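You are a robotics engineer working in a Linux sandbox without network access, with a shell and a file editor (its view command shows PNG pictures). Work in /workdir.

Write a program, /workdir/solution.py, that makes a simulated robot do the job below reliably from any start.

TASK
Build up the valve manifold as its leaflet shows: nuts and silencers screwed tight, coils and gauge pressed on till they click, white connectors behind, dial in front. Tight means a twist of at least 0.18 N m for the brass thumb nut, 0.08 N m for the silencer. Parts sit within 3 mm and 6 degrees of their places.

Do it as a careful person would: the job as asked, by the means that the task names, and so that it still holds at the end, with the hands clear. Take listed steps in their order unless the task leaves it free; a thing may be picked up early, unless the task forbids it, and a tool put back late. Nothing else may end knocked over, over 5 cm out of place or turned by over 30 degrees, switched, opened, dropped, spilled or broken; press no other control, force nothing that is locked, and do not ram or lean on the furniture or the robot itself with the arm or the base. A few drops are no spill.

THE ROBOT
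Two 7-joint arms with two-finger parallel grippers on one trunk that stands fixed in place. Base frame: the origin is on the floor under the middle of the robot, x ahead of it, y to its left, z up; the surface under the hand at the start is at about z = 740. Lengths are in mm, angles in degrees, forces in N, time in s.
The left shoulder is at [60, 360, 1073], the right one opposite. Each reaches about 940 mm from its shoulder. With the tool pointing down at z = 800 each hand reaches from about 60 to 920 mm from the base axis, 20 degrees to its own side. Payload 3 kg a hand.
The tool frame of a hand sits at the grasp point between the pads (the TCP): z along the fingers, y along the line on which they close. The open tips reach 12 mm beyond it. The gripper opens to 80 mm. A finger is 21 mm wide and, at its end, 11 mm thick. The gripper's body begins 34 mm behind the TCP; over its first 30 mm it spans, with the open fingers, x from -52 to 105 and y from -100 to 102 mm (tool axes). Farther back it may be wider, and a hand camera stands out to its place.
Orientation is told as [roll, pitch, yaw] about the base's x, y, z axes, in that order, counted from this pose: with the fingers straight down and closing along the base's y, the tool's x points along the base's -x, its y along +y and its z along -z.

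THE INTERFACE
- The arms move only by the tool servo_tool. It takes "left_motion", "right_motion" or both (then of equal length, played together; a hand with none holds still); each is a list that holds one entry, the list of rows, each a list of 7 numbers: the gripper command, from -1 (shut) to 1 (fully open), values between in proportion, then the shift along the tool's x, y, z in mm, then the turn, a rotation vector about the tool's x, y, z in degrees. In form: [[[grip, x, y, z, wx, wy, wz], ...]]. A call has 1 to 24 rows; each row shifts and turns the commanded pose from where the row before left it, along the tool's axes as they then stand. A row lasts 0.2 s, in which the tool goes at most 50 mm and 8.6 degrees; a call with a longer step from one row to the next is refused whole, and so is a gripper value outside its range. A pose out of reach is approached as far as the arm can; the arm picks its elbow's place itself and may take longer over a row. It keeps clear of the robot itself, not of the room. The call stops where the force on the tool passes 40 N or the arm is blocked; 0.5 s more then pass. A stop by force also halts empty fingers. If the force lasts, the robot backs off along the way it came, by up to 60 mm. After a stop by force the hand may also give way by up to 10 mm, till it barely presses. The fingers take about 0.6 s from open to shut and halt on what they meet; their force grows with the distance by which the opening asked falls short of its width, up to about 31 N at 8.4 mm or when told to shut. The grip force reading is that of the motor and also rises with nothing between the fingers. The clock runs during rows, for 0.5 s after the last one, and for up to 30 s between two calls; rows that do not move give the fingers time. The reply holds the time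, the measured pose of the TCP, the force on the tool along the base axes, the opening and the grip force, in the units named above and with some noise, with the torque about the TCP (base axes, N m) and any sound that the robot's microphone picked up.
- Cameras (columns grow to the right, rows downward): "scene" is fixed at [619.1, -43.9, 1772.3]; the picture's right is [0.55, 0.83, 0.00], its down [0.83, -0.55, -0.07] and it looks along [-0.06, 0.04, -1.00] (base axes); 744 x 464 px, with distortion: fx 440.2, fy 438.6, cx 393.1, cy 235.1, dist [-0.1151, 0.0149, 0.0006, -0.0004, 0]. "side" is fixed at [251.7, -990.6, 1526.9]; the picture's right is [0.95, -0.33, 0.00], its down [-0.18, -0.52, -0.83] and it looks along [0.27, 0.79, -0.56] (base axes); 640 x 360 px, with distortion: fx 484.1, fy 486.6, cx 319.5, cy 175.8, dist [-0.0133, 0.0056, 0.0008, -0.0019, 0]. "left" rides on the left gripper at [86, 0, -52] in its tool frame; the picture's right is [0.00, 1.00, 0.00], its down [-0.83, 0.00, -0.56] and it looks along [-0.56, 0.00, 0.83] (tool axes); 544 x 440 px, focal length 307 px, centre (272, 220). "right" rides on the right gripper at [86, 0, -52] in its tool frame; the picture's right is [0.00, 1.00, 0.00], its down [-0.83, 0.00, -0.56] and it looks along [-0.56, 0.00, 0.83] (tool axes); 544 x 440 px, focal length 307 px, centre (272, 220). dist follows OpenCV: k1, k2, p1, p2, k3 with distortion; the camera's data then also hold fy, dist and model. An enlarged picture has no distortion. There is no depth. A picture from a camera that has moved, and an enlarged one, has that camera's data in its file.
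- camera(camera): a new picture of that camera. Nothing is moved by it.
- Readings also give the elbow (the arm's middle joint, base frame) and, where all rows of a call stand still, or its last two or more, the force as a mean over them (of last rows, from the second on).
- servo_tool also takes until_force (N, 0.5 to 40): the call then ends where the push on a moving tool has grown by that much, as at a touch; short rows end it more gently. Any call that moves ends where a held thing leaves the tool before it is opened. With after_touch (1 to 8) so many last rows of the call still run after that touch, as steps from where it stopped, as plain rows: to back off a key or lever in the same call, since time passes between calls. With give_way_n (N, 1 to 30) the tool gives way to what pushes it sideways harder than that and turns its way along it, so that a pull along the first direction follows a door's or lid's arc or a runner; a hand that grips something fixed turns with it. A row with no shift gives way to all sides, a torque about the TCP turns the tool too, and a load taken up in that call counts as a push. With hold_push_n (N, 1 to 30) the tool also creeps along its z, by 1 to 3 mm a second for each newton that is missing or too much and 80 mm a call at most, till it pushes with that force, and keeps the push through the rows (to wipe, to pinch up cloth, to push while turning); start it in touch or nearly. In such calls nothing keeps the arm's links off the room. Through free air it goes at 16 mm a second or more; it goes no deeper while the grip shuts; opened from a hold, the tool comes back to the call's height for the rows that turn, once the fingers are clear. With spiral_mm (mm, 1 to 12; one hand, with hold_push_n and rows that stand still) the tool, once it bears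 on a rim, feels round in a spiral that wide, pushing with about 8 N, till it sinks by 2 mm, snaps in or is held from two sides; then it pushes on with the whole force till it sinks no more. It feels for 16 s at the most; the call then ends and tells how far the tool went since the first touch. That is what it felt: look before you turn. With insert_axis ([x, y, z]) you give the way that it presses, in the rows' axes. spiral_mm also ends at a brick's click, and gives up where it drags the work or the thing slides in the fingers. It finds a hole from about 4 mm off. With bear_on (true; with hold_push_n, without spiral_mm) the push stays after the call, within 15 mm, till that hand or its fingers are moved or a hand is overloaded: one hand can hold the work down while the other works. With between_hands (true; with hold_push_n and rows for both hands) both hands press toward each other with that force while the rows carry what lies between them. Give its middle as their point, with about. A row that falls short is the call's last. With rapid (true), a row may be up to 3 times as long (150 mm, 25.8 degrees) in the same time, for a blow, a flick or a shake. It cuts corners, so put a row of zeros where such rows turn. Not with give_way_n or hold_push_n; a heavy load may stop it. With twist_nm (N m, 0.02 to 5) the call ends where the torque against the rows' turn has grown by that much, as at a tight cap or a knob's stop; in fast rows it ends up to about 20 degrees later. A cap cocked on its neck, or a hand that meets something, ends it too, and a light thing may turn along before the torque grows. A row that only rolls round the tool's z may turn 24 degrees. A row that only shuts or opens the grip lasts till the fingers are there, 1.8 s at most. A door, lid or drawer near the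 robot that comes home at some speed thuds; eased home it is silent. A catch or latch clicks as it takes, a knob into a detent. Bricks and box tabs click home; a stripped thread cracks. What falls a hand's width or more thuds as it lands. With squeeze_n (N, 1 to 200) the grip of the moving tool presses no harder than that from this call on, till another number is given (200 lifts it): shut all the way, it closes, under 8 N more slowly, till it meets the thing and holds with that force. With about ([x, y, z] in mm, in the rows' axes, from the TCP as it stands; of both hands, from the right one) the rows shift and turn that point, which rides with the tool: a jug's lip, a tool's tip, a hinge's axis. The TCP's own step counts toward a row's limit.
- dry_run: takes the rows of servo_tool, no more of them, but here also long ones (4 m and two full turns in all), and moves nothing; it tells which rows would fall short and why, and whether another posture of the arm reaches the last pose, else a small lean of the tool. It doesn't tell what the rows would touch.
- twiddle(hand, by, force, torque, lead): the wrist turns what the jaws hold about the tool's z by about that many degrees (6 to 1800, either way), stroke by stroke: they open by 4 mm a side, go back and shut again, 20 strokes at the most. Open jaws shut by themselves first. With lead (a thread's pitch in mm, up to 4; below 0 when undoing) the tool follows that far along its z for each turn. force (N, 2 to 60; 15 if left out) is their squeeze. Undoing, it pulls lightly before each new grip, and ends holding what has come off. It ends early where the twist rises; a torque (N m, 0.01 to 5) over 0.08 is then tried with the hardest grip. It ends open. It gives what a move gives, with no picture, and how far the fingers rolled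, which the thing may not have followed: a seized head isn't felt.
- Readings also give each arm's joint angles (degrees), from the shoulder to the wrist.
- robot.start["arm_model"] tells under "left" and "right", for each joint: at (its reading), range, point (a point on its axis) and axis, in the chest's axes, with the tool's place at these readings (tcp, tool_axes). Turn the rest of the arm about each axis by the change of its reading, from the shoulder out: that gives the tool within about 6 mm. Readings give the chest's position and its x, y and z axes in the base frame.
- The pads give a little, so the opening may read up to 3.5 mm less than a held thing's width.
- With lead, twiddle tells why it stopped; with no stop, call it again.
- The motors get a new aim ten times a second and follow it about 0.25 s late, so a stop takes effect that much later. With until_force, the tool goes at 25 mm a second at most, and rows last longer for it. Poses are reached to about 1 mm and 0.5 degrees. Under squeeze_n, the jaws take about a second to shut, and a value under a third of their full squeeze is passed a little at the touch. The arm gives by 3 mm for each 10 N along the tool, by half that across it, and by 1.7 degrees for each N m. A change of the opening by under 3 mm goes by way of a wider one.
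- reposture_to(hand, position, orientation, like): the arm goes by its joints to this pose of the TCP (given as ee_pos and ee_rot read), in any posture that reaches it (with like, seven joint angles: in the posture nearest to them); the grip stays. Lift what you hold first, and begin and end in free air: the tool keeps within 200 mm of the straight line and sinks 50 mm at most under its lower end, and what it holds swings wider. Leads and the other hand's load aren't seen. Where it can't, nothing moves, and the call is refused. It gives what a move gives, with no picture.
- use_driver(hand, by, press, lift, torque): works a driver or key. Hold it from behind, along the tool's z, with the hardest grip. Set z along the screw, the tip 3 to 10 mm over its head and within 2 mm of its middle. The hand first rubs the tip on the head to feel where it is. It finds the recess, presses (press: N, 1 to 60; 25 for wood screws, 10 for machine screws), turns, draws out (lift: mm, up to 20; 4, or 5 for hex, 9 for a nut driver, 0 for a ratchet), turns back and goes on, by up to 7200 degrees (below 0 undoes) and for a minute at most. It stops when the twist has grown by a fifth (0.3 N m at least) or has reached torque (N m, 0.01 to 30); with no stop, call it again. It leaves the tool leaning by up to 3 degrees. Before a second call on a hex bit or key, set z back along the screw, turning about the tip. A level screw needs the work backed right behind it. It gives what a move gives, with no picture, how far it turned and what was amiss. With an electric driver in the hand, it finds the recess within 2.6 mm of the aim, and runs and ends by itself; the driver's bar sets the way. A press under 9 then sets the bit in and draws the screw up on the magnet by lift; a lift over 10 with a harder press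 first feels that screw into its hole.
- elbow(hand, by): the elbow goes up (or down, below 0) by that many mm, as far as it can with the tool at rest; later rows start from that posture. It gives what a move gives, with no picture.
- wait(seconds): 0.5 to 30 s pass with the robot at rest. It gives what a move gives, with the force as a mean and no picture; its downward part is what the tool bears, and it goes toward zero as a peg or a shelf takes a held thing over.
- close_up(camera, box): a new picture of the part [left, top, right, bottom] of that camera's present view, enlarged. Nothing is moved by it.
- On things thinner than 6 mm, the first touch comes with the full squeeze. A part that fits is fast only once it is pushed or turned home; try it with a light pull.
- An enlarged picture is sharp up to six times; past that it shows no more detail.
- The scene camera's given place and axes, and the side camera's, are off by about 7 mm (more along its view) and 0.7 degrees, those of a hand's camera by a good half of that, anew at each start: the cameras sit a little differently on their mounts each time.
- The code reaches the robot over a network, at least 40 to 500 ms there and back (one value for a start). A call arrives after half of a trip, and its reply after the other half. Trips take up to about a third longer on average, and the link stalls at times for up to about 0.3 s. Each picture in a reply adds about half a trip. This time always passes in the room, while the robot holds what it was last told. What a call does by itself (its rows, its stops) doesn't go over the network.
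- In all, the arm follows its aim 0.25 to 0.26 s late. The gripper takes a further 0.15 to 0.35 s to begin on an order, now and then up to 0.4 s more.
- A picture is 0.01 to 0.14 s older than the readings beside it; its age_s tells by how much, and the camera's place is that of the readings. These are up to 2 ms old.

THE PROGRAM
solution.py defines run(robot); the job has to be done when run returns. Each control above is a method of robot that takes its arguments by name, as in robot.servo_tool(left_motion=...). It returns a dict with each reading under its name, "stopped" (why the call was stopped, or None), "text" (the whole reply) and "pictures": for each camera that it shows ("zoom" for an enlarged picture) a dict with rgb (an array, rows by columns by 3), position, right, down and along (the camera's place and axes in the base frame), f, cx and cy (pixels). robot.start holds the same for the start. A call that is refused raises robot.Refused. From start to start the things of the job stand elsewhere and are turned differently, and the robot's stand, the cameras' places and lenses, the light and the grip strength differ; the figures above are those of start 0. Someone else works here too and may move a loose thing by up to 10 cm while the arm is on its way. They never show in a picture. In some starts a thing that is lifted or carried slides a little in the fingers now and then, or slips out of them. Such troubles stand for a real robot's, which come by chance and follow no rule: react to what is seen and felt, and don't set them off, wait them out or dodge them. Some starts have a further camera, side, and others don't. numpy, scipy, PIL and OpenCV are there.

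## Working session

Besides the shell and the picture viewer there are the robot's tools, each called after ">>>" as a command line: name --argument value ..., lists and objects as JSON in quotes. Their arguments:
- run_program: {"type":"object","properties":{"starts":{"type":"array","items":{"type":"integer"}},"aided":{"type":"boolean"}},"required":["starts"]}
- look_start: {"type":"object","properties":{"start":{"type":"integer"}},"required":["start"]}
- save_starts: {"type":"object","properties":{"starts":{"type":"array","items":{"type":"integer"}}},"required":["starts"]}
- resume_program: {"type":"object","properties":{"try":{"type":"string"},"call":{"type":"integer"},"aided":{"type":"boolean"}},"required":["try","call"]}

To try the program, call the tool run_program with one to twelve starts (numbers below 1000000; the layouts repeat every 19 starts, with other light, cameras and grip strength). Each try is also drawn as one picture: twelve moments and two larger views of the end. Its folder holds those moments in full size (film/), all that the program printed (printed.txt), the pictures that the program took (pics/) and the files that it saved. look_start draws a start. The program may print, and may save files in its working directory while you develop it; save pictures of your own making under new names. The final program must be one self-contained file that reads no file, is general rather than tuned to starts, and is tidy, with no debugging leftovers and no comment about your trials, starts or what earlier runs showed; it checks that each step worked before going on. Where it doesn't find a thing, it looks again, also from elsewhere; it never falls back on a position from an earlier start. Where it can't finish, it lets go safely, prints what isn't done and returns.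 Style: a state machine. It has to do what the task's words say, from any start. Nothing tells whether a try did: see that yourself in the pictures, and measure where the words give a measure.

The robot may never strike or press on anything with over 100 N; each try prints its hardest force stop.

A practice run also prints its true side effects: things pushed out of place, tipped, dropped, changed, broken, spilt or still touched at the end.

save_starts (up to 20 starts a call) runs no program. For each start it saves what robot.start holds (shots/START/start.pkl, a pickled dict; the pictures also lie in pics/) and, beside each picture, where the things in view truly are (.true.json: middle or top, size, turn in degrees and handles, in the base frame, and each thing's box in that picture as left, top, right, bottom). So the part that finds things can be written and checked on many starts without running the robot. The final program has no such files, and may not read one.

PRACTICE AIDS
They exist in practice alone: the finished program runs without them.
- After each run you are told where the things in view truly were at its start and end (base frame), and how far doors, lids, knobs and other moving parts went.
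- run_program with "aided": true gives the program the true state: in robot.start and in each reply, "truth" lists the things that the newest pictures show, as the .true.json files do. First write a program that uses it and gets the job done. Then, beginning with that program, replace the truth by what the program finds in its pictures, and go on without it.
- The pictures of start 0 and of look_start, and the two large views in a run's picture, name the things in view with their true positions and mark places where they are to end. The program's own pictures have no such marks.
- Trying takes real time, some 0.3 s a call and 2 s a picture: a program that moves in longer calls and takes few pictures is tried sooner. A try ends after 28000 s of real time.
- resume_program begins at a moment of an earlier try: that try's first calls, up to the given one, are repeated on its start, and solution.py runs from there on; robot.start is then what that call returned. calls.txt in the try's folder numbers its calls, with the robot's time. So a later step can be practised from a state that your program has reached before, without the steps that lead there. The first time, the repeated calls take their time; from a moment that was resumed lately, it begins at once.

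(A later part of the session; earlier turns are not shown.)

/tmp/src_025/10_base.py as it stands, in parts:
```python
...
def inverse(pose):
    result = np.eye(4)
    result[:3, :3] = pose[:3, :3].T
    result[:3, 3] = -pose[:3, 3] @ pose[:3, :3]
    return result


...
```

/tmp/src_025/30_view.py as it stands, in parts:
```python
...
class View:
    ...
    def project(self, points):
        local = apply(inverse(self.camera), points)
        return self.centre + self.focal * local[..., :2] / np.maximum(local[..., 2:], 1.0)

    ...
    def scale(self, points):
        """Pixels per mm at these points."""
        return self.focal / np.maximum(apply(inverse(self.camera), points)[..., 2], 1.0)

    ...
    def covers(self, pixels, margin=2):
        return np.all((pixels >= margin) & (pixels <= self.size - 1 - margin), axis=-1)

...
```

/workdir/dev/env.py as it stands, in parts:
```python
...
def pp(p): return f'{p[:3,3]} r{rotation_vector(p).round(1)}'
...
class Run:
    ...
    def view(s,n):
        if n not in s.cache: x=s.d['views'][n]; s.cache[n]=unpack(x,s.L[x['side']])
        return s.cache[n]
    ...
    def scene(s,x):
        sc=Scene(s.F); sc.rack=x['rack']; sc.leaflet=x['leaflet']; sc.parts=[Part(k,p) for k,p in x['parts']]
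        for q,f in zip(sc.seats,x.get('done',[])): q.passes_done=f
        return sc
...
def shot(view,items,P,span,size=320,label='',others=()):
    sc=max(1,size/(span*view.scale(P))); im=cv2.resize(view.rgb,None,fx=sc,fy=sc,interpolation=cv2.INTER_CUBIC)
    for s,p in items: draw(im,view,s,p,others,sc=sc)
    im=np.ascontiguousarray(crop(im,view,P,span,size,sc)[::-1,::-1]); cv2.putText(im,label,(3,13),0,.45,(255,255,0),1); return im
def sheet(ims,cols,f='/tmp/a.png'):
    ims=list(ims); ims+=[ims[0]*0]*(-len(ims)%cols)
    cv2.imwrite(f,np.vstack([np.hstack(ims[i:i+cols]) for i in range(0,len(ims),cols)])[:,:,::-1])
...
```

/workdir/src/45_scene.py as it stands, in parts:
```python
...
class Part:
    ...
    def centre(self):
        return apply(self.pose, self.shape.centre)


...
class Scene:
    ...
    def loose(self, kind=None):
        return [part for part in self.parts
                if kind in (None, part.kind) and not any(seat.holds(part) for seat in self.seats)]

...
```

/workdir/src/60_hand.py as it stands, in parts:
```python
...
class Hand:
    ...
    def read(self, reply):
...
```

```bash
cd /workdir; cat src/50_find.py src/40_fit.py
```

```text
# ---------------------------------------------------------------- finding things

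LOOKS_LIKE = {"steel": ("black", "white"), "black": ("steel",), "brass": ("yellow",)}
RANDOM = np.random.default_rng(0)


def evidence(view, colour, things, width):
    """Positive where the view shows that colour on something new, negative where it shows another."""
    like = likeness(view.smoothed(), colour).astype(np.float32)
    unsure, explained = (np.zeros(like.shape, np.uint8) for _ in range(2))
    bodies = [(finger_solids(round(view.opening)), view.tool)] + [(shape.solids, pose) for shape, pose in things]
    for solids, pose in bodies:
        for solid in solids:
            corners = view.project(apply(pose, solid.corners)).clip(-4000, 4000)
            is_alike = solid.colour in LOOKS_LIKE.get(colour, ()) + (None, colour)
            cv2.fillConvexPoly(explained if is_alike else unsure, cv2.convexHull(corners.round().astype(np.int32)), 1)
    explained = cv2.dilate(explained, disc(2))
    like[explained > 0] = 0
    too_wide = round((2.2 if colour in GREYS else 2.7) * width * view.magnification)
    like -= cv2.morphologyEx(like, cv2.MORPH_OPEN, np.ones((too_wide, too_wide), np.uint8))
    image = cv2.GaussianBlur(np.maximum(1.7 * like, np.maximum(0.45 * unsure, 0.65 * explained)) - 0.7, (0, 0), 1.2)
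    image[[0, -1]] = image[:, [0, -1]] = 0
    return image.astype(np.float32)


def hot_spots(scene, views, images, spacing, count):
    """The places over the bench at which most views show the colour."""
    grid = apply(scene.manifold, plane_grid(np.arange(BENCH_FRONT, 290, 4), np.arange(-500, 460, 4)))
    images = [cv2.GaussianBlur(np.maximum(image, 0), (0, 0), 4 * view.magnification) for view, image in zip(views, images)]
    layers, heights = [], TABLE_Z + vec(2, 11, 21, 32, 44, 56, 68)
    for height in heights:
        grid[..., 2] = height
        total, seen = 0, 0.5
        for view, image in zip(views, images):
            pixels = view.project(grid)
            covered = view.covers(pixels)
            total, seen = total + covered * sample(image, pixels), seen + covered
        in_front = LEAFLET.gap(apply(inverse(scene.leaflet), grid)) > 0
        layers.append(total / seen * in_front * (1 - 0.002 * (height - TABLE_Z)))
    heat, level, found = np.max(layers, axis=0) * (1 - 0.6 * scene.abroad(grid)), np.argmax(layers, axis=0), []
    while len(found) < count and heat.max() > 0.12:
        best = np.unravel_index(heat.argmax(), heat.shape)
        found.append(vec(*grid[best][:2], heights[level[best]]))
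        heat[np.linalg.norm(grid - grid[best], axis=-1) < spacing] = 0
    return found


def colour_scores(shape, rotations, centres, views, images):
    """For many poses at once, the area of the shape on which the views show its colours."""
    total = 0
    for view, by_colour in zip(views, images):
        camera = inverse(view.camera)
        to_camera, middles = (camera[:3, :3] @ rotations).astype(np.float32), apply(camera, centres).astype(np.float32)
        sight = -(unit(middles)[:, None] @ to_camera)[:, 0]
        score = 0
        for colour, points, areas in shape.patches:
            local = (points - shape.centre).astype(np.float32) @ to_camera.transpose(0, 2, 1) + middles[:, None]
            pixels = view.centre + view.focal * local[..., :2] / np.maximum(local[..., 2:], 1)
            score += (np.maximum(sight @ areas.T, 0) * sample(by_colour[colour], pixels)).sum(axis=1)
        total += np.where(score > 0, score, 0.5 * score)
    return total / len(views)


def match_colours(shape, spot, views, images, is_plain):
    """The poses near a spot in which the shape covers most of its colours.

    A plain pose is the shape's first rest on the table; otherwise it may lie or lean anyhow.
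    """
    count, kept, brood = (500, 2, 50) if is_plain else (2400, 8, 40)
    rests = Rotation.from_rotvec([swing(rest + 1e-6, UP) for rest in shape.rests[:1 if is_plain else None]], degrees=True)
    props = RANDOM.choice([0] if is_plain else [0, 0.25, 0.8], (count, 1))
    turns = (Rotation.from_euler("z", RANDOM.uniform(0, 360, (count, 1)), degrees=True)
             * Rotation.from_rotvec(RANDOM.normal(size=(count, 3)) * props) * rests[RANDOM.integers(len(rests), size=count)])
    centres = spot + RANDOM.normal(0, 3 + 0.12 * shape.radius, (count, 3)) - 100 * UP * (props == 0)
    for spread in (1.0, 0.7, 0.5, 0.35, 0.2, None):
        rotations = turns.as_matrix()
        lowest = TABLE_Z - (rotations[:, 2] @ (shape.corners - shape.centre).T).min(axis=1)
        centres[:, 2] = np.maximum(centres[:, 2], lowest)
        scores = colour_scores(shape, rotations, centres, views, images)
        scores -= abs(scores) * 0.003 * (centres[:, 2] - lowest)
        best, left = [], scores.copy()
        for _ in range(kept):
            best.append(left.argmax())
            left[rotations[:, :, shape.main_axis] @ rotations[best[-1], :, shape.main_axis] > 0.9] = -np.inf
        if spread is None:
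            return [shift(*centres[k]) @ turn(*turns[k].as_rotvec(degrees=True)) @ shift(*-shape.centre)
                    for k in best[:kept // 2] if scores[k] > 0.6 * max(scores.max(), 1)]
        parents = np.repeat(best, brood)
        steps = RANDOM.normal(0, spread, (len(parents), 6))
        steps[::brood] = 0
        steps[:, 2:5] *= RANDOM.random((len(parents), 1)) < (0 if is_plain else 0.6)
        turns = Rotation.from_rotvec(steps[:, 3:] * 5 / shape.radius) * turns[parents]
        centres = centres[parents] + steps[:, :3] * (3 + 0.06 * shape.radius) * (1, 1, 0.6)


def nearest_views(views, point, count=4):
    """The views that show a point best."""
    showing = [view for view in views if in_sight(view, point[None], ())[0]]
    return sorted(showing, key=lambda view: -view.scale(point) * (1 + view.covers(view.project(point), 40)))[:count]


def candidates(scene, shape, views, is_plain):
    """Yields poses in which a shape would explain colours that nothing in the scene explains."""
    width = np.median(np.ptp(shape.corners, axis=0))
    images = {view: {colour: evidence(view, colour, scene.things() + [(LEAFLET, scene.leaflet)], width)
                     for colour, _, _ in shape.patches} for view in views}
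    for spot in hot_spots(scene, views, [images[view][shape.colour] for view in views], 12 + shape.radius / 2, 8):
        chosen = nearest_views(views, spot)
        if chosen:
            yield from match_colours(shape, spot, chosen, [images[view] for view in chosen], is_plain)


def find(scene, shape, views, guesses=()):
    """Yields, best first, the poses of a shape that the views show and the scene doesn't hold yet."""
    def rated(pose, is_final):
        chosen = nearest_views(views, apply(pose, shape.centre))
        if not chosen or not scene.is_free(shape, pose, 0.45):
            return 0, pose
        if is_final:
            result = fit(shape, pose, chosen, scene.things(), scene.floors(shape, pose))
        else:
            result = Fit(shape, refine(shape, pose, chosen, scene.things(), 3 + shape.radius / 30), chosen, scene.things())
        rating = result.agreement * scene.plausibility(shape, result.pose) * min(0.7 + 0.15 * len(chosen), 1)
        return rating * scene.is_free(shape, result.pose), result.pose

    rough = []
    for poses, least in ((guesses, 1.4), (candidates(scene, shape, views, True), 1.4),
                         (candidates(scene, shape, views, False), 1.0)):
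        rough = sorted(rough + [rated(pose, False) for pose in poses], key=lambda entry: -entry[0])
        while True:
            rough = [entry for entry in rough if entry[0] > 0.6 * shape.least_agreement and scene.is_free(shape, entry[1])]
            final = [rated(pose, True) for _, pose in rough[:1 if least > 1 else 3]]
            rating, pose = max(final, key=lambda entry: entry[0], default=(0, None))
            if rating < least * shape.least_agreement:
                break
            yield pose


def find_leaflet(manifold, views):
    """The pose of the leaflet behind the manifold in which all views agree on its print, or None."""
    grid = plane_grid(np.arange(30, 140, 1.5), np.arange(-200, 150, 1.5))[..., ::-1]
    best = 0.3, None
    for foot in range(170, 320, 2):
        pose = leaflet_pose(manifold, foot)
        prints = []
        for view in views:
            pixels = view.project(apply(pose, grid))
            flat = cv2.GaussianBlur(sample(view.grey(), pixels), (0, 0), 1.0)
            prints.append((flat - cv2.GaussianBlur(flat, (0, 0), 6), view.covers(pixels) & (pixels[..., 1] < 335)))
        scores = [np.corrcoef(first[seen & also], second[seen & also])[0, 1]
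                  for (first, seen), (second, also) in itertools.combinations(prints, 2) if (seen & also).sum() > 1500]
        if scores and np.mean(scores) > best[0]:
            best = np.mean(scores), pose
    return best[1]


def find_rack(scene, views):
    """The rack's pose, or None; its ribs repeat, so a fit is tried at each of their steps."""
    for pose in find(scene, RACK, views):
        level = RACK.resting(turn(z=heading(pose[:3, 0])), apply(pose, RACK.centre))
        poses = [refine(RACK, level @ shift(y=y), views, scene.things(), 3.0, LEVEL) for y in range(-100, 101, 50)]
        return max(poses, key=lambda pose: Fit(RACK, pose, views, scene.things()).agreement)
    return None


def review(scene, views, subject=None):
    """Corrects the poses of the parts that the views show well, and forgets those that are gone.

    Returns the parts that the views bear out only weakly.
    """
    loose, doubtful = scene.loose(), []
    for part in sorted(scene.parts, key=lambda part: part is not subject):
        shape, others = part.shape, scene.things(part)
        skin = apply(part.pose, shape.skin[::7])
        showing = [view for view in views if part is subject or in_sight(view, skin, others).mean() > 0.7]
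        if len(showing) < 2:
            continue
        is_settled = part is not subject and part not in loose
        if is_settled and Fit(shape, part.pose, showing, others).agreement > 0.6 * shape.least_agreement:
            continue
        result = fit(shape, part.pose, showing, others, scene.floors(shape, part.pose))
        certainty = result.agreement / shape.least_agreement
        if certainty < (0.8 if part is subject else 0.55):
            scene.parts.remove(part)
            continue
        if certainty > 0.8:
            part.pose = result.pose
        if certainty < 1.2 and not is_settled:
            doubtful.append(part)
    return doubtful


def take_stock(scene, views, is_whole):
    """Brings the scene up to date with the views, and adds the missing things that they show.

    With views of the whole bench, the rack and the doubtful parts are sought afresh.
    """
    doubtful = review(scene, views)
    for kind in ("blue valve", "yellow valve", "red valve", "block", "gasket", "nut", "coil", "gauge", "silencer", "bar"):
        if kind == "coil" and is_whole:
            known, scene.rack = scene.rack, None
            rack = find_rack(scene, views)
            scene.rack = known if rack is None else rack
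        doubted = [part for part in doubtful if part.kind == kind and is_whole]
        scene.parts = [part for part in scene.parts if part not in doubted]
        missing = sum(seat.kind == kind for seat in scene.seats) - sum(part.kind == kind for part in scene.parts)
        guesses = scene.stands(SHAPES[kind]) + [part.pose for part in doubted]
        for pose in itertools.islice(find(scene, SHAPES[kind], views, guesses), missing):
            scene.parts.append(Part(kind, pose))
# ---------------------------------------------------------------- fitting shapes to pictures

FREE = vec(0.01, 0.01, 0.01, 0.01, 0.01, 0.01)
LEVEL = vec(0.01, 0.01, 50, 50, 50, 0.01)
BETWEEN_PADS = vec(10, 5, 0.1, 5, 0.5, 5)


@functools.cache
def finger_solids(opening):
    half = opening / 2
    outlines = ([(-7, half), (11.5, half), (11.5, half + 15), (-7, half + 15)],
                [(-36, half + 9), (-7, half + 6), (-7, half + 16), (-25, half + 26), (-36, half + 26)])
    return [Solid([(z, sign * y) for z, y in outline][::sign], -10, 10, None, turn(y=-90))
            for outline in outlines for sign in (1, -1)]


def in_sight(view, points, others, grow=1.0):
    """Which points are in the picture, and hidden neither by the fingers nor by other things."""
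    eye = view.camera[:3, 3]
    seen = view.covers(view.project(points), 4) & ((points - eye) @ view.camera[:3, 2] > 20)
    middle = points.mean(axis=0)
    spread = np.linalg.norm(points - middle, axis=1).max()
    sight = unit(eye - middle)
    for solids, pose, margin in [(finger_solids(round(view.opening)), view.tool, grow)] + [(s.solids, p, -0.6) for s, p in others]:
        back = inverse(pose)
        centres = apply(pose, [solid.centre for solid in solids]) - middle
        aside = np.linalg.norm(np.cross(centres, sight), axis=1)
        for solid, offset in zip(solids, aside):
            if offset < solid.radius + spread + 2:
                seen &= ~solid.hides(apply(back, points), apply(back, eye), margin)
    return seen


class Edges:
    """The edges that one view shows near those of a shape in a pose."""

    def __init__(self, shape, pose, view, others, reach):
        eye = apply(inverse(pose), view.camera[:3, 3])
        sight = eye - shape.points
        first, second = ((normals * sight).sum(axis=1) > 0 for normals in (shape.first, shape.second))
        chosen = np.flatnonzero((first != second) | (first & second & ~shape.blends))
        for solid in shape.solids:
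            chosen = chosen[~solid.hides(shape.points[chosen], eye, -0.5)]
        self.total = len(chosen)
        if len(chosen):
            chosen = chosen[in_sight(view, apply(pose, shape.points[chosen]), others)]
        self.count = len(chosen)
        if not self.count:
            return
        self.index, self.shape = chosen, shape
        local = shape.points[chosen]
        points = apply(pose, local)
        across = unit(np.cross(shape.tangents[chosen], sight[chosen]))
        across *= np.sign((across * shape.outward[chosen]).sum(axis=1, keepdims=True) + 1e-9)
        self.jacobian = np.c_[across, np.radians(np.cross(local - shape.centre, across))]
        self.pixel = float(1 / view.scale(points).mean())
        step = max(0.7 * self.pixel, reach / 12)
        span = math.ceil(reach / step) + 3
        offsets = np.arange(-span, span + 1) * step
        lines = local[:, None] + offsets[:, None] * across[:, None]
        along = shape.tangents[chosen][:, None] * np.where(shape.is_ring[chosen], 0.3, 0.6)[:, None, None]
        image = view.smoothed(step / self.pixel)
        colours = np.mean([sample(image, view.project(apply(pose, lines + k * along))) for k in (-1, 0, 1)], axis=0)
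        roots = np.sqrt(colours + 0.02)
        change = np.linalg.norm(roots[:, 2:] - roots[:, :-2], axis=-1)
        strength = change / (change + 0.035)
        like = np.zeros(colours.shape[:2], np.float32)
        for colour in set(shape.colours[chosen]):
            rows = shape.colours[chosen] == colour
            like[rows] = np.maximum(likeness(colours[rows], colour), 0.4 * (colour in ("steel", "white")))
        self.is_outline = (first != second)[chosen] | shape.is_ring[chosen]
        inside, outside = np.maximum(like[:, :-6], like[:, 1:-5]), np.minimum(like[:, 6:], like[:, 5:-1])
        fits = np.where(self.is_outline[:, None], inside * (1 - 0.5 * outside), np.maximum(inside, outside))
        before, here, after = change[:, 1:-3], change[:, 2:-2], change[:, 3:-1]
        peaks = strength[:, 2:-2] * (0.15 + 0.85 * fits) * (here > before) * (here >= after)
        places = offsets[3:-3] + step * np.clip(0.5 * (after - before) / (2 * here - before - after + 1e-6), -0.5, 0.5)
        best = np.argsort(-peaks, axis=1)[:, :4]
        self.places, self.peaks = np.take_along_axis(places, best, 1), np.take_along_axis(peaks, best, 1)

    def support(self):
        """For each edge point, how well the picture bears it out, from 0 to 1."""
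        width = math.hypot(self.shape.roughness, 0.7 * self.pixel)
        return (self.peaks * np.exp(-0.5 * (self.places / width) ** 2)).max(axis=1)


def nudge(shape, pose, change):
    """The pose shifted and turned about the shape's centre, in its own axes."""
    return pose @ shift(*(shape.centre + change[:3])) @ turn(*change[3:]) @ shift(*-shape.centre)


def refine(shape, pose, views, others=(), reach=3.0, stiffness=FREE, frame=None):
    """Moves the shape till its edges lie on those of the views.

    stiffness weighs the shifts and turns that lead away from the given pose, along the axes
    of the frame, or else along those of the base and about the shape's centre.
    """
    start = pose
    frame = shift(*apply(pose, shape.centre)) if frame is None else frame
    lever = np.cross(np.eye(3), apply(inverse(pose), frame[:3, 3]) - shape.centre).T
    to_frame = np.kron(np.eye(2), (inverse(frame) @ pose)[:3, :3])
    to_frame[:3, 3:] = to_frame[:3, :3] @ np.radians(lever)
    spring = to_frame.T @ np.diag(stiffness) @ to_frame
    for reach in [r for r in (reach, reach / 2, reach / 4) if r > 1.2] + [1.2, 0.8]:
        found = [edges for edges in (Edges(shape, pose, view, others, max(reach, 2 / view.scale(pose[:3, 3])))
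                                     for view in views) if edges.count]
        if not found:
            break
        jacobian, places, peaks = (np.concatenate([getattr(edges, name) for edges in found])
                                   for name in ("jacobian", "places", "peaks"))
        blur = np.concatenate([np.full(edges.count, 0.7 * edges.pixel) for edges in found])[:, None]
        back = np.r_[apply(inverse(pose) @ start, shape.centre) - shape.centre, rotation_vector(inverse(pose) @ start)]
        change = np.zeros(6)
        for width in np.geomspace(0.6 * reach, 0.2 * reach, 8):
            variance = width ** 2 + blur ** 2
            weights = peaks ** 2 * np.exp(-0.5 * (places - (jacobian @ change)[:, None]) ** 2 / variance)
            weights /= (weights.sum(axis=1, keepdims=True) + 0.08) * variance * 20
            change = np.linalg.solve((jacobian.T * weights.sum(axis=1)) @ jacobian + spring,
                                     jacobian.T @ (weights * places).sum(axis=1) + spring @ back)
        pose = nudge(shape, pose, change)
    return pose


class Fit:
    """A pose of a shape, and how well some views bear it out."""

    def __init__(self, shape, pose, views, others=()):
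        self.shape, self.pose, self.views, self.others = shape, pose, views, others
        found = [Edges(shape, pose, view, others, max(1.2, 2.5 / view.scale(pose[:3, 3]))) for view in views]
        found = [edges for edges in found if edges.count > 0.2 * edges.total]
        support = np.concatenate([[0]] + [edges.support() for edges in found])
        weights = np.concatenate([[1]] + [np.where(edges.is_outline, 1, 0.5) / edges.pixel for edges in found])
        self.agreement, self.weight = float(support @ weights / weights.sum()), weights.sum()

    def merit(self):
        """A measure for choosing between poses of one thing; it counts the colours of small features too."""
        total = (self.agreement - 0.12) * self.weight * (1 + 0.05 * self.pose[2, 2])
        features = [patch for patch in self.shape.patches if patch[0] != self.shape.colour]
        for view, (colour, points, areas) in itertools.product(self.views, features):
            eye, placed_points = apply(inverse(self.pose), view.camera[:3, 3]), apply(self.pose, points)
            seen = in_sight(view, placed_points, self.others) & ~self.shape.solids[0].hides(points, eye, -0.3)
            like = likeness(sample(view.smoothed(), view.project(placed_points)[None]), colour)[0]
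            total += 0.2 * view.scale(self.pose[:3, 3]) * (seen * np.maximum(areas @ unit(eye), 0)) @ (like - 0.4)
        return total


@functools.cache
def lookalikes(shape):
    """The turns that leave a shape's main body about where it was."""
    body, found = shape.solids[0], []
    for rotation in Rotation.create_group("O").as_rotvec(degrees=True):
        change = shift(*body.centre) @ turn(*rotation) @ shift(*-body.centre)
        if body.gap(apply(change, body.corners)).max() < 2.5:
            found.append(change)
    return found


def righted(shape, pose):
    """The pose turned into the shape's nearest rest."""
    up = min(shape.rests @ pose[:3, :3].T, key=lambda rest: angle_between(rest, UP))
    return placed(turn(*swing(up, UP)) @ pose, pose[:3, 3])


def laid_down(shape, pose, eye, floor):
    """The pose at rest that looks about the same from the eye, or None.

    The shape stands upright with its origin at the floor's height, or without one lies on the table.
    """
    centre = apply(pose, shape.centre)
    level = shape.resting(righted(shape, pose) if floor is None else turn(*swing(pose[:3, 2], UP)) @ pose, centre)
    if floor is not None:
        level[2, 3] = floor
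    rise = apply(level, shape.centre)[2] - centre[2]
    if twist(level, pose) > 9 or not -5 < rise < 8:
        return None
    return shift(*(rise * (centre - eye)[:2] / (centre - eye)[2])) @ level


def fit(shape, pose, views, others, floors):
    """The best fit near a pose; it also tries the shape turned round, and at rest on the table or a floor."""
    pose = refine(shape, pose, views, others)
    turned = [Fit(shape, pose @ change, views, others) for change in lookalikes(shape)]
    fits = []
    for option in sorted(turned, key=lambda option: -option.merit)[:1 + len(turned) // 8]:
        free = refine(shape, option.pose, views, others, 2.0)
        if apply(free, shape.corners)[:, 2].min() > TABLE_Z - 1.5:
            fits.append(Fit(shape, free, views, others))
        for floor in (None, *floors):
            level = laid_down(shape, free, views[-1].camera[:3, 3], floor)
            if level is not None:
                fits.append(Fit(shape, refine(shape, level, views, others, 2.0, LEVEL), views, others))
                fits[-1].merit *= 1.07
    return max(fits, key=lambda option: option.merit, default=Fit(shape, pose, (), others))


def fit_held(shape, pose, view, contact):
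    """The best fit of a part that may have slid down between the pads, or swivelled about their contact."""
    closing = view.tool[:3, 1]
    sideways = unit(np.cross(closing, UP))
    frame = shift(*apply(view.tool, contact))
    frame[:3, :3] = np.stack([sideways, closing, np.cross(sideways, closing)], axis=1)
    options = []
    for slide, angle in itertools.product((0, -3, 3, 7, 11), (0, -10, 10, -22, 22)):
        start = frame @ shift(z=-slide) @ turn(y=angle) @ inverse(frame) @ pose
        result = Fit(shape, refine(shape, start, [view], (), 3.0, BETWEEN_PADS, frame), [view])
        options.append((result.agreement * (1 - 0.012 * abs(slide) - 0.006 * abs(angle) - 0.05 * bool(options)), result))
    return max(options, key=lambda option: option[0])[1]
```

```bash
cd /workdir; cat dev/env.py dev/hook.py dev/v.py dev/tops.py /tmp/c3.py dev/lg.sh; ls runs | tail -30; ls dev
```

```text
import pickle,time,glob,json,os,sys
for f in sorted(glob.glob('/workdir/src/*.py')): exec(compile(open(f).read(),f,'exec'))
np.set_printoptions(precision=2,suppress=True,linewidth=200)
def pp(p): return f'{p[:3,3]} r{rotation_vector(p).round(1)}'
def unpack(d,lens):
    v=View.__new__(View); v.__dict__.update(d); v.lens=lens; v.maps={}
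    if 'jpg' in d: v.rgb=cv2.imdecode(d['jpg'],1)[:,:,::-1].copy()
    v.size=vec(*v.rgb.shape[1::-1]); return v
def loadrun(path):
    d=pickle.load(open(path,'rb')); L={}
    for s,m in d['mounts'].items(): L[s]=Lens(); L[s].mount=m
    for k in ('survey','close','cal'): d[k]=[unpack(x,L[s]) for s,x in d.get(k,[])]
    d['lens']=L; return d
class FakeHand(Hand):
    def __init__(s,side,shoulder=None,lens=None):
        s.side=side; s.outward=1 if side=='left' else -1; s.shoulder=vec(60,360*s.outward,1073) if shoulder is None else shoulder
        s.balls=BODY_BALLS*(1,s.outward,1); s.load=NO_LOAD; s.lens=lens or Lens(); s.aim=s.park=placed(tool_down(),(450,400*s.outward,1000))
class Run:
    def __init__(s,name):
        s.d=d=pickle.load(open(f'/workdir/runs/{name}/data.pkl','rb')); s.L={}
        for k,m in d['mounts'].items(): s.L[k]=Lens(); s.L[k].mount=m; s.L[k].gain=d['gains'][k]
        s.F=d['frame']; s.snaps=d['snaps']; s.hands=[FakeHand(k,d['shoulders'][k],s.L[k]) for k in('right','left')]; s.cache={}
    def view(s,n):
        if n not in s.cache: x=s.d['views'][n]; s.cache[n]=unpack(x,s.L[x['side']])
        return s.cache[n]
    def snap(s,n,tag=None): return [x for x in s.snaps if n in x['views'] and tag in(None,x['tag'])][-1]
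    def scene(s,x):
        sc=Scene(s.F); sc.rack=x['rack']; sc.leaflet=x['leaflet']; sc.parts=[Part(k,p) for k,p in x['parts']]
        for q,f in zip(sc.seats,x.get('done',[])): q.passes_done=f
        return sc
def draw(im,view,shape,pose,others=(),col=None,sc=1):
    e=Edges(shape,pose,view,others,1.2)
    if not e.count: return
    uv=(view.project(apply(pose,shape.points[e.index]))+.5)*sc-.5
    for (u,v),s in zip(uv,e.support()):
        cv2.circle(im,(int(u*16),int(v*16)),14,col or ((0,255,0) if s>.3 else (255,0,255)),-1,cv2.LINE_AA,4)
def crop(im,view,P,span,size=320,sc=1):
    u,v=view.project(P)*sc; r=span/2*view.scale(P)*sc; k=size/2/r
    return cv2.warpAffine(im,np.array([[k,0,size/2-u*k],[0,k,size/2-v*k]]),(size,size),flags=cv2.INTER_CUBIC)
def shot(view,items,P,span,size=320,label='',others=()):
    sc=max(1,size/(span*view.scale(P))); im=cv2.resize(view.rgb,None,fx=sc,fy=sc,interpolation=cv2.INTER_CUBIC)
    for s,p in items: draw(im,view,s,p,others,sc=sc)
    im=np.ascontiguousarray(crop(im,view,P,span,size,sc)[::-1,::-1]); cv2.putText(im,label,(3,13),0,.45,(255,255,0),1); return im
def sheet(ims,cols,f='/tmp/a.png'):
    ims=list(ims); ims+=[ims[0]*0]*(-len(ims)%cols)
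    cv2.imwrite(f,np.vstack([np.hstack(ims[i:i+cols]) for i in range(0,len(ims),cols)])[:,:,::-1])
KIND={'valve gasket':'gasket','blanking block':'block','clamp bar':'bar','solenoid coil':'coil','brass thumb nut':'nut'}
def truepose(t):
    k=KIND.get(t['name'],t['name']); s=SHAPES[k]
    return k,shift(*t['centre'])@turn(z=t.get('yaw',-90)+90)@shift(*-s.centre)


# ---- development hook
import pickle, time, traceback
np.set_printoptions(precision=2, suppress=True, linewidth=200)
LOG=[]; VIEWS=[]; SNAPS=[]; CLOCK=[0.0]; JOB=[None]; TRUTH=[None]
def note(*a):
    LOG.append(f'{CLOCK[0]:6.1f} '+' '.join(str(x) for x in a))
    with open('log.txt','a') as f: f.write(LOG[-1]+'\n')
def pp(p): return f'{p[:3,3]} r{rotation_vector(p).round(1)}'
def rel(p): return pp(inverse(JOB[0].scene.manifold)@p)
_read=Hand.read
def read(s,r):
    _read(s,r); CLOCK[0]=r['t']; s.force=np.array(r[s.side+'_ft_force']); s.squeeze=r[s.side+'_gripper_force']
    x=[l for l in r['text'].split('\n') if l.strip() and not l.startswith(('stops so far','stopped in row','left_','right_','chest','t:','left joints','right joints'))]
    if x and r['t']>0: note('      text',x)
    if r.get('stopped'): note('      stop',s.side,r['stopped'][:70],s.force)
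Hand.read=read
_look=Hand.look
def look(s,*a):
    v=_look(s,*a); v.n=len(VIEWS)
    VIEWS.append(dict(side=s.side,tool=v.tool,opening=v.opening,focal=v.focal,size=v.size,centre=v.centre,jpg=cv2.imencode('.jpg',v.rgb[:,:,::-1],[1,96,cv2.IMWRITE_JPEG_SAMPLING_FACTOR,cv2.IMWRITE_JPEG_SAMPLING_FACTOR_444])[1],t=CLOCK[0],truth=TRUTH[0],drift=v.tool[:3,3]-s.pose[:3,3]))
    return v
Hand.look=look
def wrap(cls,name,after):
    f=getattr(cls,name)
    def g(s,*a,**k):
        r=f(s,*a,**k); after(s,r,*a,**k); return r
    setattr(cls,name,g)
def after_feel(s,r,goal,force,step):
    if r or force in(3,CLICK_FORCE) or force>25 or step==1.5: note('    feel',force,r,'miss',s.pose[:3,3]-goal[:3,3],'F',s.force,'w',s.opening)
wrap(Hand,'feel',after_feel)
wrap(Hand,'set_grip',lambda s,r,o,**k: note('    grip',round(o,1),k,'->',s.opening,s.squeeze,s.force) if o==0 else 0)
wrap(Hand,'rub',lambda s,r,o,p: note('    rub',np.round(o[0][:2],1),rel(s.pose if JOB[0].held is None else s.pose@JOB[0].held),s.force))
wrap(Hand,'mean_torque',lambda s,r: note('    torque',round(r,3)))
wrap(Hand,'roll',lambda s,r,a,**k: note('    roll',round(a,1),r,'yaw',round(s.lean_and_roll(s.pose)[1],1),'T',s.torque,s.force) if a>0 else 0)
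def snap(tag,views,**k):
    sc=JOB[0].scene; SNAPS.append(dict(tag=tag,t=CLOCK[0],views=[v.n for v in views],parts=[(p.kind,p.pose.copy()) for p in sc.parts],rack=sc.rack,leaflet=sc.leaflet,done=[q.passes_done for q in sc.seats],**k))
_review=review
def review(scene,views,subject=None):
    before={p:p.pose for p in scene.parts}; snap('review',views,subject=None if subject is None else scene.parts.index(subject)); t=time.process_time()
    result=_review(scene,views,subject)
    for p,q in before.items():
        if p is subject or p not in scene.parts or distance(p.pose,q)>1.5 or twist(p.pose,q)>5:
            note('   ','SUBJ' if p is subject else 'also',p.kind,'GONE' if p not in scene.parts else '',rel(p.pose),'d',apply(p.pose,p.shape.centre)-apply(q,p.shape.centre),round(twist(p.pose,q),1),'a',round(Fit(p.shape,p.pose,views,scene.things(p)).agreement,2),'v',[v.n for v in views])
    snap('reviewed',views,subject=None if subject is None else (subject.kind,subject.pose))
    return result
_stock=take_stock
def take_stock(scene,views,whole):
    before=list(scene.parts); t=time.process_time(); _stock(scene,views,whole); snap('stock',views)
    for p in scene.parts:
        if p not in before: note('    found',p.kind,p.centre.round(1),'tilt',round(angle_between(p.pose[:3,2],UP)),'yaw',round(heading(p.pose[:3,0])))
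    note('    stock',len(scene.parts),'rack',scene.rack is not None and rel(scene.rack),'leaflet',rel(scene.leaflet),'cpu',round(time.process_time()-t),'v',[v.n for v in views])
_held=fit_held
def fit_held(shape,pose,view,contact):
    r=_held(shape,pose,view,contact); snap('held',[view],kind=JOB[0].part.kind,before=pose,after=r.pose,contact=contact)
    note('    held d',apply(r.pose,shape.centre)-apply(pose,shape.centre),'r',rotation_vector(r.pose@inverse(pose)).round(1),'a',round(r.agreement,2),'v',view.n); return r
_adjust=adjust
def adjust(s,f):
    r=_adjust(s,f); note('    adjust',len(s),pp(r[0]),round(r[1],3)); return r
_match=match_manifold
def match_manifold(v,f,reach,y):
    r=_match(v,f,reach,y)
    if reach[0]>50: note('    match',round(float(r[0]),2))
    return r
class Spy:
    def __init__(s,r): s.r=r; s.start=r.start; s.Refused=r.Refused
    def __getattr__(s,a):
        def f(**k):
            r=getattr(s.r,a)(**k)
            if 'truth' in r: TRUTH[0]=r['truth']
            if a=='dry_run' and 'short' in r['text']: note('      dry',r['text'][:300])
            return r
        return f
def save():
    j=JOB[0]; pickle.dump(dict(frame=j.scene.manifold,mounts={h.side:h.lens.mount for h in j.hands},gains={h.side:h.lens.gain for h in j.hands},shoulders={h.side:h.shoulder for h in j.hands},views=VIEWS,snaps=SNAPS),open('data.pkl','wb'))
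def jrun(self):
    state=self.locate; JOB[0]=self; t0=time.time()
    while state:
        try:
            name=state.__name__; t=time.process_time()
            if name not in('stroke',): note(name)
            state=state()
            if name in('choose','approach') and isinstance(self.plan,Slide): p=self.plan; note('   SLIDE',p.part.kind,p.hand.side,rel(p.pick),'way',p.way,'cpu',round(time.process_time()-t,1))
            elif name in('choose','approach') and self.plan:
                p=self.plan; note('  ',self.scene.seats.index(self.seat),p.part.kind,p.hand.side,'cost',round(p.cost,1),'w',p.grasp.width,p.grasp.opening,'G',pp(p.grasp.pose),'lean',round(lean_of(p.pick)),round(lean_of(p.target@p.grasp.pose)),'' if p.seat is self.seat else 'ASIDE '+rel(p.seat.pose),'out',p.way_out if p.way_out.any() else '','cpu',round(time.process_time()-t,1))
            if name=='insert': note('    at',pp(inverse(self.plan.target)@self.hand.pose@self.held),self.hand.sounds)
            if name=='start_screwing': note('    span',self.hand.side,np.round(self.stroke_ends))
            if name=='choose': note('    joints',[np.round(h.joints).astype(int).tolist() for h in self.hands]); save(); STOP(self)
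        except (Trouble,self.robot.Refused) as trouble:
            note('TROUBLE',name,trouble); print(f'{CLOCK[0]:.0f} {name}: {trouble}')
            state=None if state==self.finish else self.recover
    note('END real',round(time.time()-t0))
Job.run=jrun
def STOP(job): pass
def run(robot):
    try: Job(Spy(robot)).run()
    except Exception: note('CRASH',traceback.format_exc()); print(traceback.format_exc()[-600:])
    finally: save()
exec(open('/workdir/dev/env.py').read())
# usage: v.py run span x y z(rel) views...
R=Run(sys.argv[1]); span=float(sys.argv[2]); P=apply(R.F,[float(a) for a in sys.argv[3:6]])
ns=[int(a) for a in sys.argv[6:]]
size=int(os.environ.get('S',400))
ims=[]
for n in ns:
    v=R.view(n); items=[]
    if os.environ.get('D'):
        items=R.scene(R.snap(n)).things()[1:]
    ims.append(shot(v,items,P,span,size,str(n)))
sheet(ims,min(len(ims),int(os.environ.get('C',3))))
exec(open('/workdir/dev/env.py').read()); exec(open('/workdir/dev/top.py').read())
ims=[]
for a in sys.argv[1:]:
    n,_,t=a.partition('@'); R=Run(n); s=[s for s in R.snaps if not t or s['t']<=float(t)][-1]; ims.append(topview(R.scene(s),float(os.environ.get('S',1)),a))
sheet(ims,min(2,len(ims)))
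exec(open('/workdir/dev/env.py').read()); exec(open('/workdir/dev/why.py').read())
H=[FakeHand('right'),FakeHand('left')]
for name,t in [x.split('@') for x in sys.argv[1:]]:
    R=Run(name); s=[s for s in R.snaps if s['tag']=='reviewed' and s['t']<=float(t)][-1]; sc=R.scene(s); seat=sc.next_seat()
    g=max(sc.loose('gasket'),key=lambda p:p.centre[0]); print(name,pp(inverse(sc.manifold)@g.pose))
    for without in (None,'gauge'):
        sc.parts=[p for p in sc.parts if p.kind!=without]; t0=time.time()
        p=best_plan(sc,H,g,[seat]); print('  without',without,p and (round(p.cost,1),p.grasp.width,p.grasp.opening,p.hand.side,round(lean_of(p.pick)),round(lean_of(p.target@p.grasp.pose))),round(time.time()-t0))
        if without: why(sc,g,seat,3)
#!/bin/sh
# lg.sh run from to
grep -v '^ *$' /workdir/runs/$1/log.txt | grep -v '  text \|  stop ' | awk -v a=${2:-0} -v b=${3:-99999} '$1>=a && $1<=b' | grep -v '^ *[0-9.]* \(choose\|approach\|grasp\|carry\|line_up\|insert\|release\|check\|recover\|let_go\)$' | tr -s ' ' | cut -c1-${W:-190}
021_start3
021_start4
021_start6
021_start9
022_start0
022_start1
023_start0
023_start1
024_start1
025_start0
025_start10
025_start12
025_start13
025_start15
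025_start17
025_start18
025_start3
025_start4
025_start8
025_start9
026_start0
026_start3
026_start4
027_start1
027_start12
027_start14
027_start18
027_start5
027_start7
028_start5
ba.py
ba2.py
base0.py
build.sh
cal0.npy
cal_left.npy
cal_right.npy
e1.py
e2.py
e3.py
e4.py
e5.py
e6.py
ed.py
env.py
fake.py
gr.py
hook.py
late.py
lg.sh
m0.py
m1.py
m2.py
m3.py
m4.py
m5.py
m6.py
meas1.py
meas2.py
miss.py
mont.py
mount_left.npy
mount_right.npy
probe.py
rect.py
scr.py
showv.py
t_cal.py
t_dim.py
t_find.py
t_g.py
t_plan.py
t_plan2.py
t_shape.py
top.py
tops.py
tr.py
util.py
v.py
why.py
x1.py
x2.py
x3.py
```

```bash
cd /workdir; cat src/30_view.py src/32_colour.py src/35_calib.py; cat dev/ed.py dev/scr.py dev/gr.py dev/late.py
```

```text
# ---------------------------------------------------------------- pictures

CAMERA_IN_TOOL = np.array([[0, -0.8264, -0.5631, 86], [1, 0, 0, 0],
                           [0, -0.5631, 0.8264, -52], [0, 0, 0, 1]])
PICTURE_SIZE, FOCAL = vec(544, 440), 307


class Lens:
    """What is learnt about a hand's camera: its true mount and its colour cast."""

    def __init__(self):
        self.mount = CAMERA_IN_TOOL.copy()
        self.gain = np.ones(3, np.float32)


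class View:
    """What a hand's camera takes in at a pose and an opening of the hand, with the picture if there is one."""

    def __init__(self, lens, tool, opening, picture=None):
        self.lens, self.tool, self.opening = lens, tool, opening
        self.focal, self.size, self.centre = FOCAL, PICTURE_SIZE, PICTURE_SIZE / 2 - 0.5
        self.maps = {}
        if picture is not None:
            self.rgb = np.asarray(picture["rgb"], np.uint8)
            self.focal, self.size = picture["f"], vec(*self.rgb.shape[1::-1])
            self.centre = vec(picture["cx"], picture["cy"]) - 0.5

    @property
    def camera(self):
        return self.tool @ self.lens.mount

    def project(self, points):
        local = apply(inverse(self.camera), points)
        return self.centre + self.focal * local[..., :2] / np.maximum(local[..., 2:], 1.0)

    def rays(self, pixels):
        flat = (np.asarray(pixels, float) - self.centre) / self.focal
        return np.concatenate([flat, np.ones_like(flat[..., :1])], -1) @ self.camera[:3, :3].T

    def onto(self, pixels, height):
        """Where the rays of these pixels meet a level plane."""
        eye, rays = self.camera[:3, 3], self.rays(pixels)
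        return eye + rays * ((height - eye[2]) / np.minimum(rays[..., 2:], -1e-3))

    def scale(self, points):
        """Pixels per mm at these points."""
        return self.focal / np.maximum(apply(inverse(self.camera), points)[..., 2], 1.0)

    @property
    def magnification(self):
        """Pixels per mm on the bench, in the middle of the picture."""
        return float(self.scale(self.onto(self.size / 2, TABLE_Z + 10)))

    def covers(self, pixels, margin=2):
        return np.all((pixels >= margin) & (pixels <= self.size - 1 - margin), axis=-1)

    def grey(self):
        return cv2.cvtColor(self.rgb, cv2.COLOR_RGB2GRAY).astype(np.float32)

    def smoothed(self, step=1.0):
        """Colours without the camera's cast, blurred to suit samples that many pixels apart."""
        sigma = 0.6 if step < 1.5 else 1.0 if step < 3 else 1.8
        if sigma not in self.maps:
            self.maps[sigma] = cv2.GaussianBlur(self.rgb.astype(np.float32), (0, 0), sigma) * (self.lens.gain / 255)
        return self.maps[sigma]


def sample(image, pixels):
    pixels = np.asarray(pixels, np.float32)
    return cv2.remap(image, pixels[..., 0], pixels[..., 1], cv2.INTER_LINEAR,
                     borderMode=cv2.BORDER_REPLICATE)


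def plane_grid(xs, ys, z=0.0):
    x, y = np.meshgrid(xs, ys, indexing="ij")
    return np.stack([x, y, np.full(x.shape, z)], axis=-1)


def disc(radius):
    size = 2 * int(round(radius)) + 1
    return cv2.getStructuringElement(cv2.MORPH_ELLIPSE, (size, size))


HUES = {"orange": (13.3, 6, 0.45), "red": (2.8, 6, 0.5), "yellow": (48, 7, 0.55), "brass": (40.5, 6.5, 0.42),
        "green": (131, 25, 0.25), "blue": (218, 12, 0.45)}
GREYS = ("steel", "white", "black")
TABLE_COLOUR = vec(155, 148, 136)


def ramp(values, low, high):
    return np.clip((values - low) / (high - low), 0, 1)


def likeness(colours, name):
    """From 0 to 1, how much each colour looks like the named one."""
    hue, saturation, value = cv2.split(cv2.cvtColor(np.ascontiguousarray(colours, np.float32), cv2.COLOR_RGB2HSV))
    if name in HUES:
        middle, width, least = HUES[name]
        off = abs((hue - middle + 180) % 360 - 180)
        vivid = ramp(saturation, least - 0.12, least + 0.05) * ramp(value, 0.06, 0.14)
        return vivid * ramp(off, 1.4 * width, 0.7 * width)
    if name == "black":
        return ramp(value, 0.4, 0.27) * ramp(saturation * value, 0.07, 0.035)
    warmth = (colours[..., 0] - colours[..., 2]) / (value + 0.02)
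    if name == "white":
        return ramp(value, 0.22, 0.4) * ramp(saturation, 0.22, 0.14) * ramp(warmth, 0.1, 0.05) * ramp(warmth, -0.08, -0.03)
    return ramp(saturation, 0.4, 0.28) * ramp(warmth, 0.07, 0.0)


def colour_gain(view, manifold):
    """The gains that give the table around the manifold its proper colour."""
    grid = plane_grid(np.r_[-95:-55:4, 50:125:4], np.arange(-250, 250, 4), -MANIFOLD_HEIGHT)
    pixels = view.project(apply(manifold, grid))
    colours = sample(view.rgb.astype(np.float32) + 1, pixels)[view.covers(pixels)]
    brightness = colours.mean(axis=1, keepdims=True)
    return (TABLE_COLOUR / np.median(colours / brightness, axis=0) / np.median(brightness)).astype(np.float32)


# ---------------------------------------------------------------- manifold and camera mounts

def dark_spots(view, frame, xs, ys, radius):
    """How much darker than its surroundings each point of the frame's plane looks."""
    step = xs[1] - xs[0]
    pixels = view.project(apply(frame, plane_grid(xs, ys)))
    flat = cv2.GaussianBlur(sample(view.grey(), pixels), (0, 0), 0.6)
    around = cv2.morphologyEx(flat, cv2.MORPH_CLOSE, disc(radius / step))
    return (1 - flat / np.maximum(around, 20)) * (around > 20) * view.covers(pixels)


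def match_manifold(view, frame, reach, yaws):
    """The level pose near the frame that best explains the holes and pins in the view, with its score.

    Several heights are tried, since the camera may sit nearer or farther than it is said to.
    """
    return max((match_holes(view, frame @ shift(z=rise), reach, yaws) for rise in range(-18, 19, 6)),
               key=lambda match: match[0])


def match_holes(view, frame, reach, yaws):
    step = 0.75
    xs = np.arange(-reach[0] - 90, reach[0] + 90, step)
    ys = np.arange(-reach[1] - 190, reach[1] + 190, step)
    small, large = (cv2.GaussianBlur(dark_spots(view, frame, xs, ys, radius), (0, 0), 1.3)
                    for radius in (4.5, 9))
    sight = apply(inverse(frame), view.camera[:3, 3])
    pins = PINS + vec(*(-4 * sight[:2] / sight[2]), 0)
    rows, columns = int(2 * reach[0] / step), int(2 * reach[1] / step)
    best = 0, frame
    for yaw in yaws:
        total = np.zeros((rows, columns), np.float32)
        for spots, points, weight in ((small, PORTS, 1), (small, pins, 0.5), (large, SOCKETS, 1)):
            for x, y, _ in apply(turn(z=yaw), points):
                i, j = int(round((x + 90) / step)), int(round((y + 190) / step))
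                total += weight * np.minimum(spots[i:i + rows, j:j + columns], 0.45)
        i, j = np.unravel_index(total.argmax(), total.shape)
        if total[i, j] > best[0]:
            best = total[i, j], frame @ shift(i * step - reach[0], j * step - reach[1]) @ turn(z=yaw)
    return best


def port_pixels(view, frame):
    """The ports that the view shows clearly: their places on the manifold and their pixels."""
    xs = np.arange(-6, 6.01, 0.2)
    grid = plane_grid(xs, xs)
    radius = np.linalg.norm(grid, axis=-1)
    grey, found = view.grey(), []
    for port in PORTS:
        centre = port.copy()
        for _ in range(4):
            pixels = view.project(apply(frame, centre + grid))
            patch = sample(grey, pixels)
            dark, light = np.median(patch[radius < 1.8]), np.percentile(patch[abs(radius - 4) < 0.5], 35)
            weight = np.clip((light - patch) / max(light - dark, 1) * 2 - 0.5, 0, 1) * (radius < 4)
            centre = centre + (grid * weight[..., None]).sum((0, 1)) / max(weight.sum(), 1)
        is_round = weight[abs(radius - 3.7) < 0.3].mean() < 0.06 and weight[radius < 2].mean() > 0.9
        if is_round and dark < 0.75 * light and view.covers(pixels).all():
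            found.append((port, view.project(apply(frame, centre))))
    return found


def adjust(sightings, frame):
    """Fits the manifold's pose and the cameras' mounts to the ports seen.

    The mounts are updated in place. Returns the pose and the misfit in mm.
    """
    lenses = list({id(view.lens): view.lens for view, _ in sightings}.values())

    def unpack(x):
        for k, lens in enumerate(lenses):
            error = x[4 + 6 * k:10 + 6 * k]
            lens.mount = CAMERA_IN_TOOL @ shift(*error[:3]) @ turn(*error[3:])
        return frame @ shift(*x[:3]) @ turn(z=x[3])

    def misfits(x):
        pose, result = unpack(x), []
        for view, found in sightings:
            points = apply(pose, [port for port, _ in found])
            result.append((view.project(points) - [pixel for _, pixel in found]) / view.scale(points)[:, None])
        return np.concatenate(result).ravel()

    weights = np.concatenate([[0, 0, 0.02, 0]] + [[0.03] * 3 + [0.3] * 3] * len(lenses))
    x = least_squares(lambda x: np.concatenate([misfits(x), weights * x]), np.zeros(len(weights)),
                      loss="soft_l1", f_scale=0.3).x
    return unpack(x), float(np.sqrt(np.mean(misfits(x) ** 2)))


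def sub(f,a,b,n=1):
    p='/workdir/src/'+f if not f.startswith('dev/') else '/workdir/'+f; s=open(p).read()
    assert s.count(a)>=1,('missing',f,a[:60]); assert n==0 or s.count(a)==n,('count',f,s.count(a),a[:60])
    open(p,'w').write(s.replace(a,b))
def between(f,a,b,new):
    p='/workdir/src/'+f; s=open(p).read(); i=s.index(a); j=s.index(b,i) if b else len(s)
    open(p,'w').write(s[:i]+new+s[j:])
import sys,re
# compact screwing log
for run in sys.argv[1:]:
    out=[];small=[]
    def flush():
        global small
        if small: out.append('{'+' '.join(small if len(small)<7 else small[:2]+['..',small[len(small)//2],'..']+small[-3:])+'}'); small=[]
    for l in open(f'/workdir/runs/{run}/log.txt'):
        m=re.search(r'roll ([\d.]+) (\w+) yaw ([-\d.]+) T ([-\d.]+)',l)
        if m:
            a,st,y,T=float(m[1]),m[2]=='True',float(m[3]),m[4]
            if a<2.5:
                if a>1: small.append(T)
                continue
            flush(); out.append(f'{a:.0f}' if not st else f'STOP{y0-y:.0f}({T})'); continue
        m=re.search(r'span (\w+) \[ *([-\d.]+)',l)
        if m: flush(); y0=float(m[2]); out.append('\n  '+l.split()[0]+' '+m[1]); continue
        m=re.search(r'torque ([-\d.]+)',l)
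        if m: small.append('m'+m[1]); continue
        m=re.search(r'SUBJ (nut|silencer) \[(.*?)\]',l)
        if m and out: flush(); out.append('=> '+m[1]+' '+' '.join(m[2].split())); continue
        if 'TROUBLE' in l or 'slacken' in l or 'PROBE' in l: flush(); out.append(' '.join(l.split()[1:])[:300])
    flush(); print(run,' '.join(out))
import sys,re,glob
for f in sorted(glob.glob(f'/workdir/runs/{sys.argv[1]}_start*/log.txt')):
    L=[' '.join(l.split()) for l in open(f)]
    for i,l in enumerate(L):
        if 'TROUBLE' in l and not any(x in l for x in sys.argv[2:]):
            j=max(k for k in range(i) if 'SUBJ' in L[k] or k==0)
            print('##',f.split('/')[3]); print('\n'.join('  '+x[:165] for x in L[j:i+1] if len(x.split())>2 and 'also' not in x and 'changed by' not in x)[-900:])


_seats=leaflet_seats
_open=Scene.open_seats
Scene.open_seats=lambda s:[q for q in _open(s) if s.seats.index(q) in (0,4,11,14,15,16)]
```

```bash
cd /workdir; cat > /tmp/f1.py <<'E'
exec(open('/workdir/dev/env.py').read())
ims=[]
for name,t in [('027_start5',900),('027_start12',714),('027_start14',530),('027_start18',445)]:
    R=Run(name); s=[s for s in R.snaps if s['tag']=='reviewed' and s['t']<=t][-1]; sc=R.scene(s)
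    g=max(sc.loose('gasket'),key=lambda p:p.centre[0]); print(name,pp(inverse(sc.manifold)@g.pose),'inrack',pp(inverse(sc.rack)@g.pose),'rack',pp(inverse(sc.manifold)@sc.rack),'leaflet',pp(inverse(sc.manifold)@sc.leaflet))
    for p in sc.parts:
        if p.kind in('gauge','silencer'): print('   ',p.kind,pp(inverse(sc.rack)@p.pose))
    vs=[R.view(n) for n in range(len(R.d['views'])) if R.d['views'][n]['t']<t+1]
    vs=[v for v in vs if v.covers(v.project(g.centre),40) and v.scale(g.centre)<3]
    vs=sorted(vs,key=lambda v:-v.scale(g.centre))[:3]
    for v in vs: ims.append(shot(v,[],g.centre,260,480,name))
sheet(ims,3)
E
OMP_NUM_THREADS=1 python /tmp/f1.py
```

```text
027_start5 [207.5  129.81 -28.27] r[11.1  9.7 98.1] inrack [ 36.67 176.76 -16.79] r[11.   9.9 98.2] rack [170.35 -46.92 -12.16] r[ 0.2 -0.1 -0.1] leaflet [234.   0. -32.] r[-0. 18. -0.]
    gauge [ 0.28 58.62  0.04] r[-0.2  0.1  0.2]
    silencer [-0.67 -0.22  0.15] r[ -0.2  -0.1 -86. ]
    silencer [ 43.37 -74.04  -8.66] r[ 56.6 -76.3  56.8]
027_start12 [188.83 108.25 -28.21] r[10.1 11.5 83.1] inrack [ 36.89 154.38 -16.34] r[10.  11.7 82.8] rack [152.62 -46.36 -12.5 ] r[ 0.2 -0.1  0.3] leaflet [234.   0. -32.] r[-0. 18. -0.]
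    gauge [-0.19 59.84  0.96] r[0.3 0.2 0.4]
    silencer [-0.79  0.13  0.69] r[  -0.4    2.5 -175.3]
    silencer [ -0.33 -52.61   0.02] r[  0.1   0.3 178.7]
027_start14 [189.35 108.12 -21.19] r[16.4 -4.8 31.4] inrack [ 18.43 155.23  -9.44] r[16.3 -4.7 31.5] rack [170.77 -47.12 -12.2 ] r[ 0.2 -0.1 -0.1] leaflet [236.   0. -32.] r[-0. 18. -0.]
    gauge [-0.14 60.01  0.03] r[-0.2  0.1 -0. ]
    silencer [-0.98  0.43 -0.  ] r[-0.1  0.2 93.3]
    silencer [ -0.66 -51.72  -0.  ] r[ -0.2  -0.1 -94. ]
027_start18 [202.03  98.76 -20.09] r[-0.1  0.1 92.7] inrack [ 22.23 133.65  -7.7 ] r[-0.2  0.2 94. ] rack [176.68 -34.36 -12.73] r[ 0.1 -0.  -1.3] leaflet [232.   0. -32.] r[-0. 18. -0.]
    gauge [ 1.1  60.73  0.87] r[ 0.5 -0.1 -0.2]
    silencer [  0.68 -51.41  -0.  ] r[ -0.1  -0.1 -92.6]
    silencer [ 0.88  1.8  -0.11] r[ 1.2 -1.6 95.6]
```

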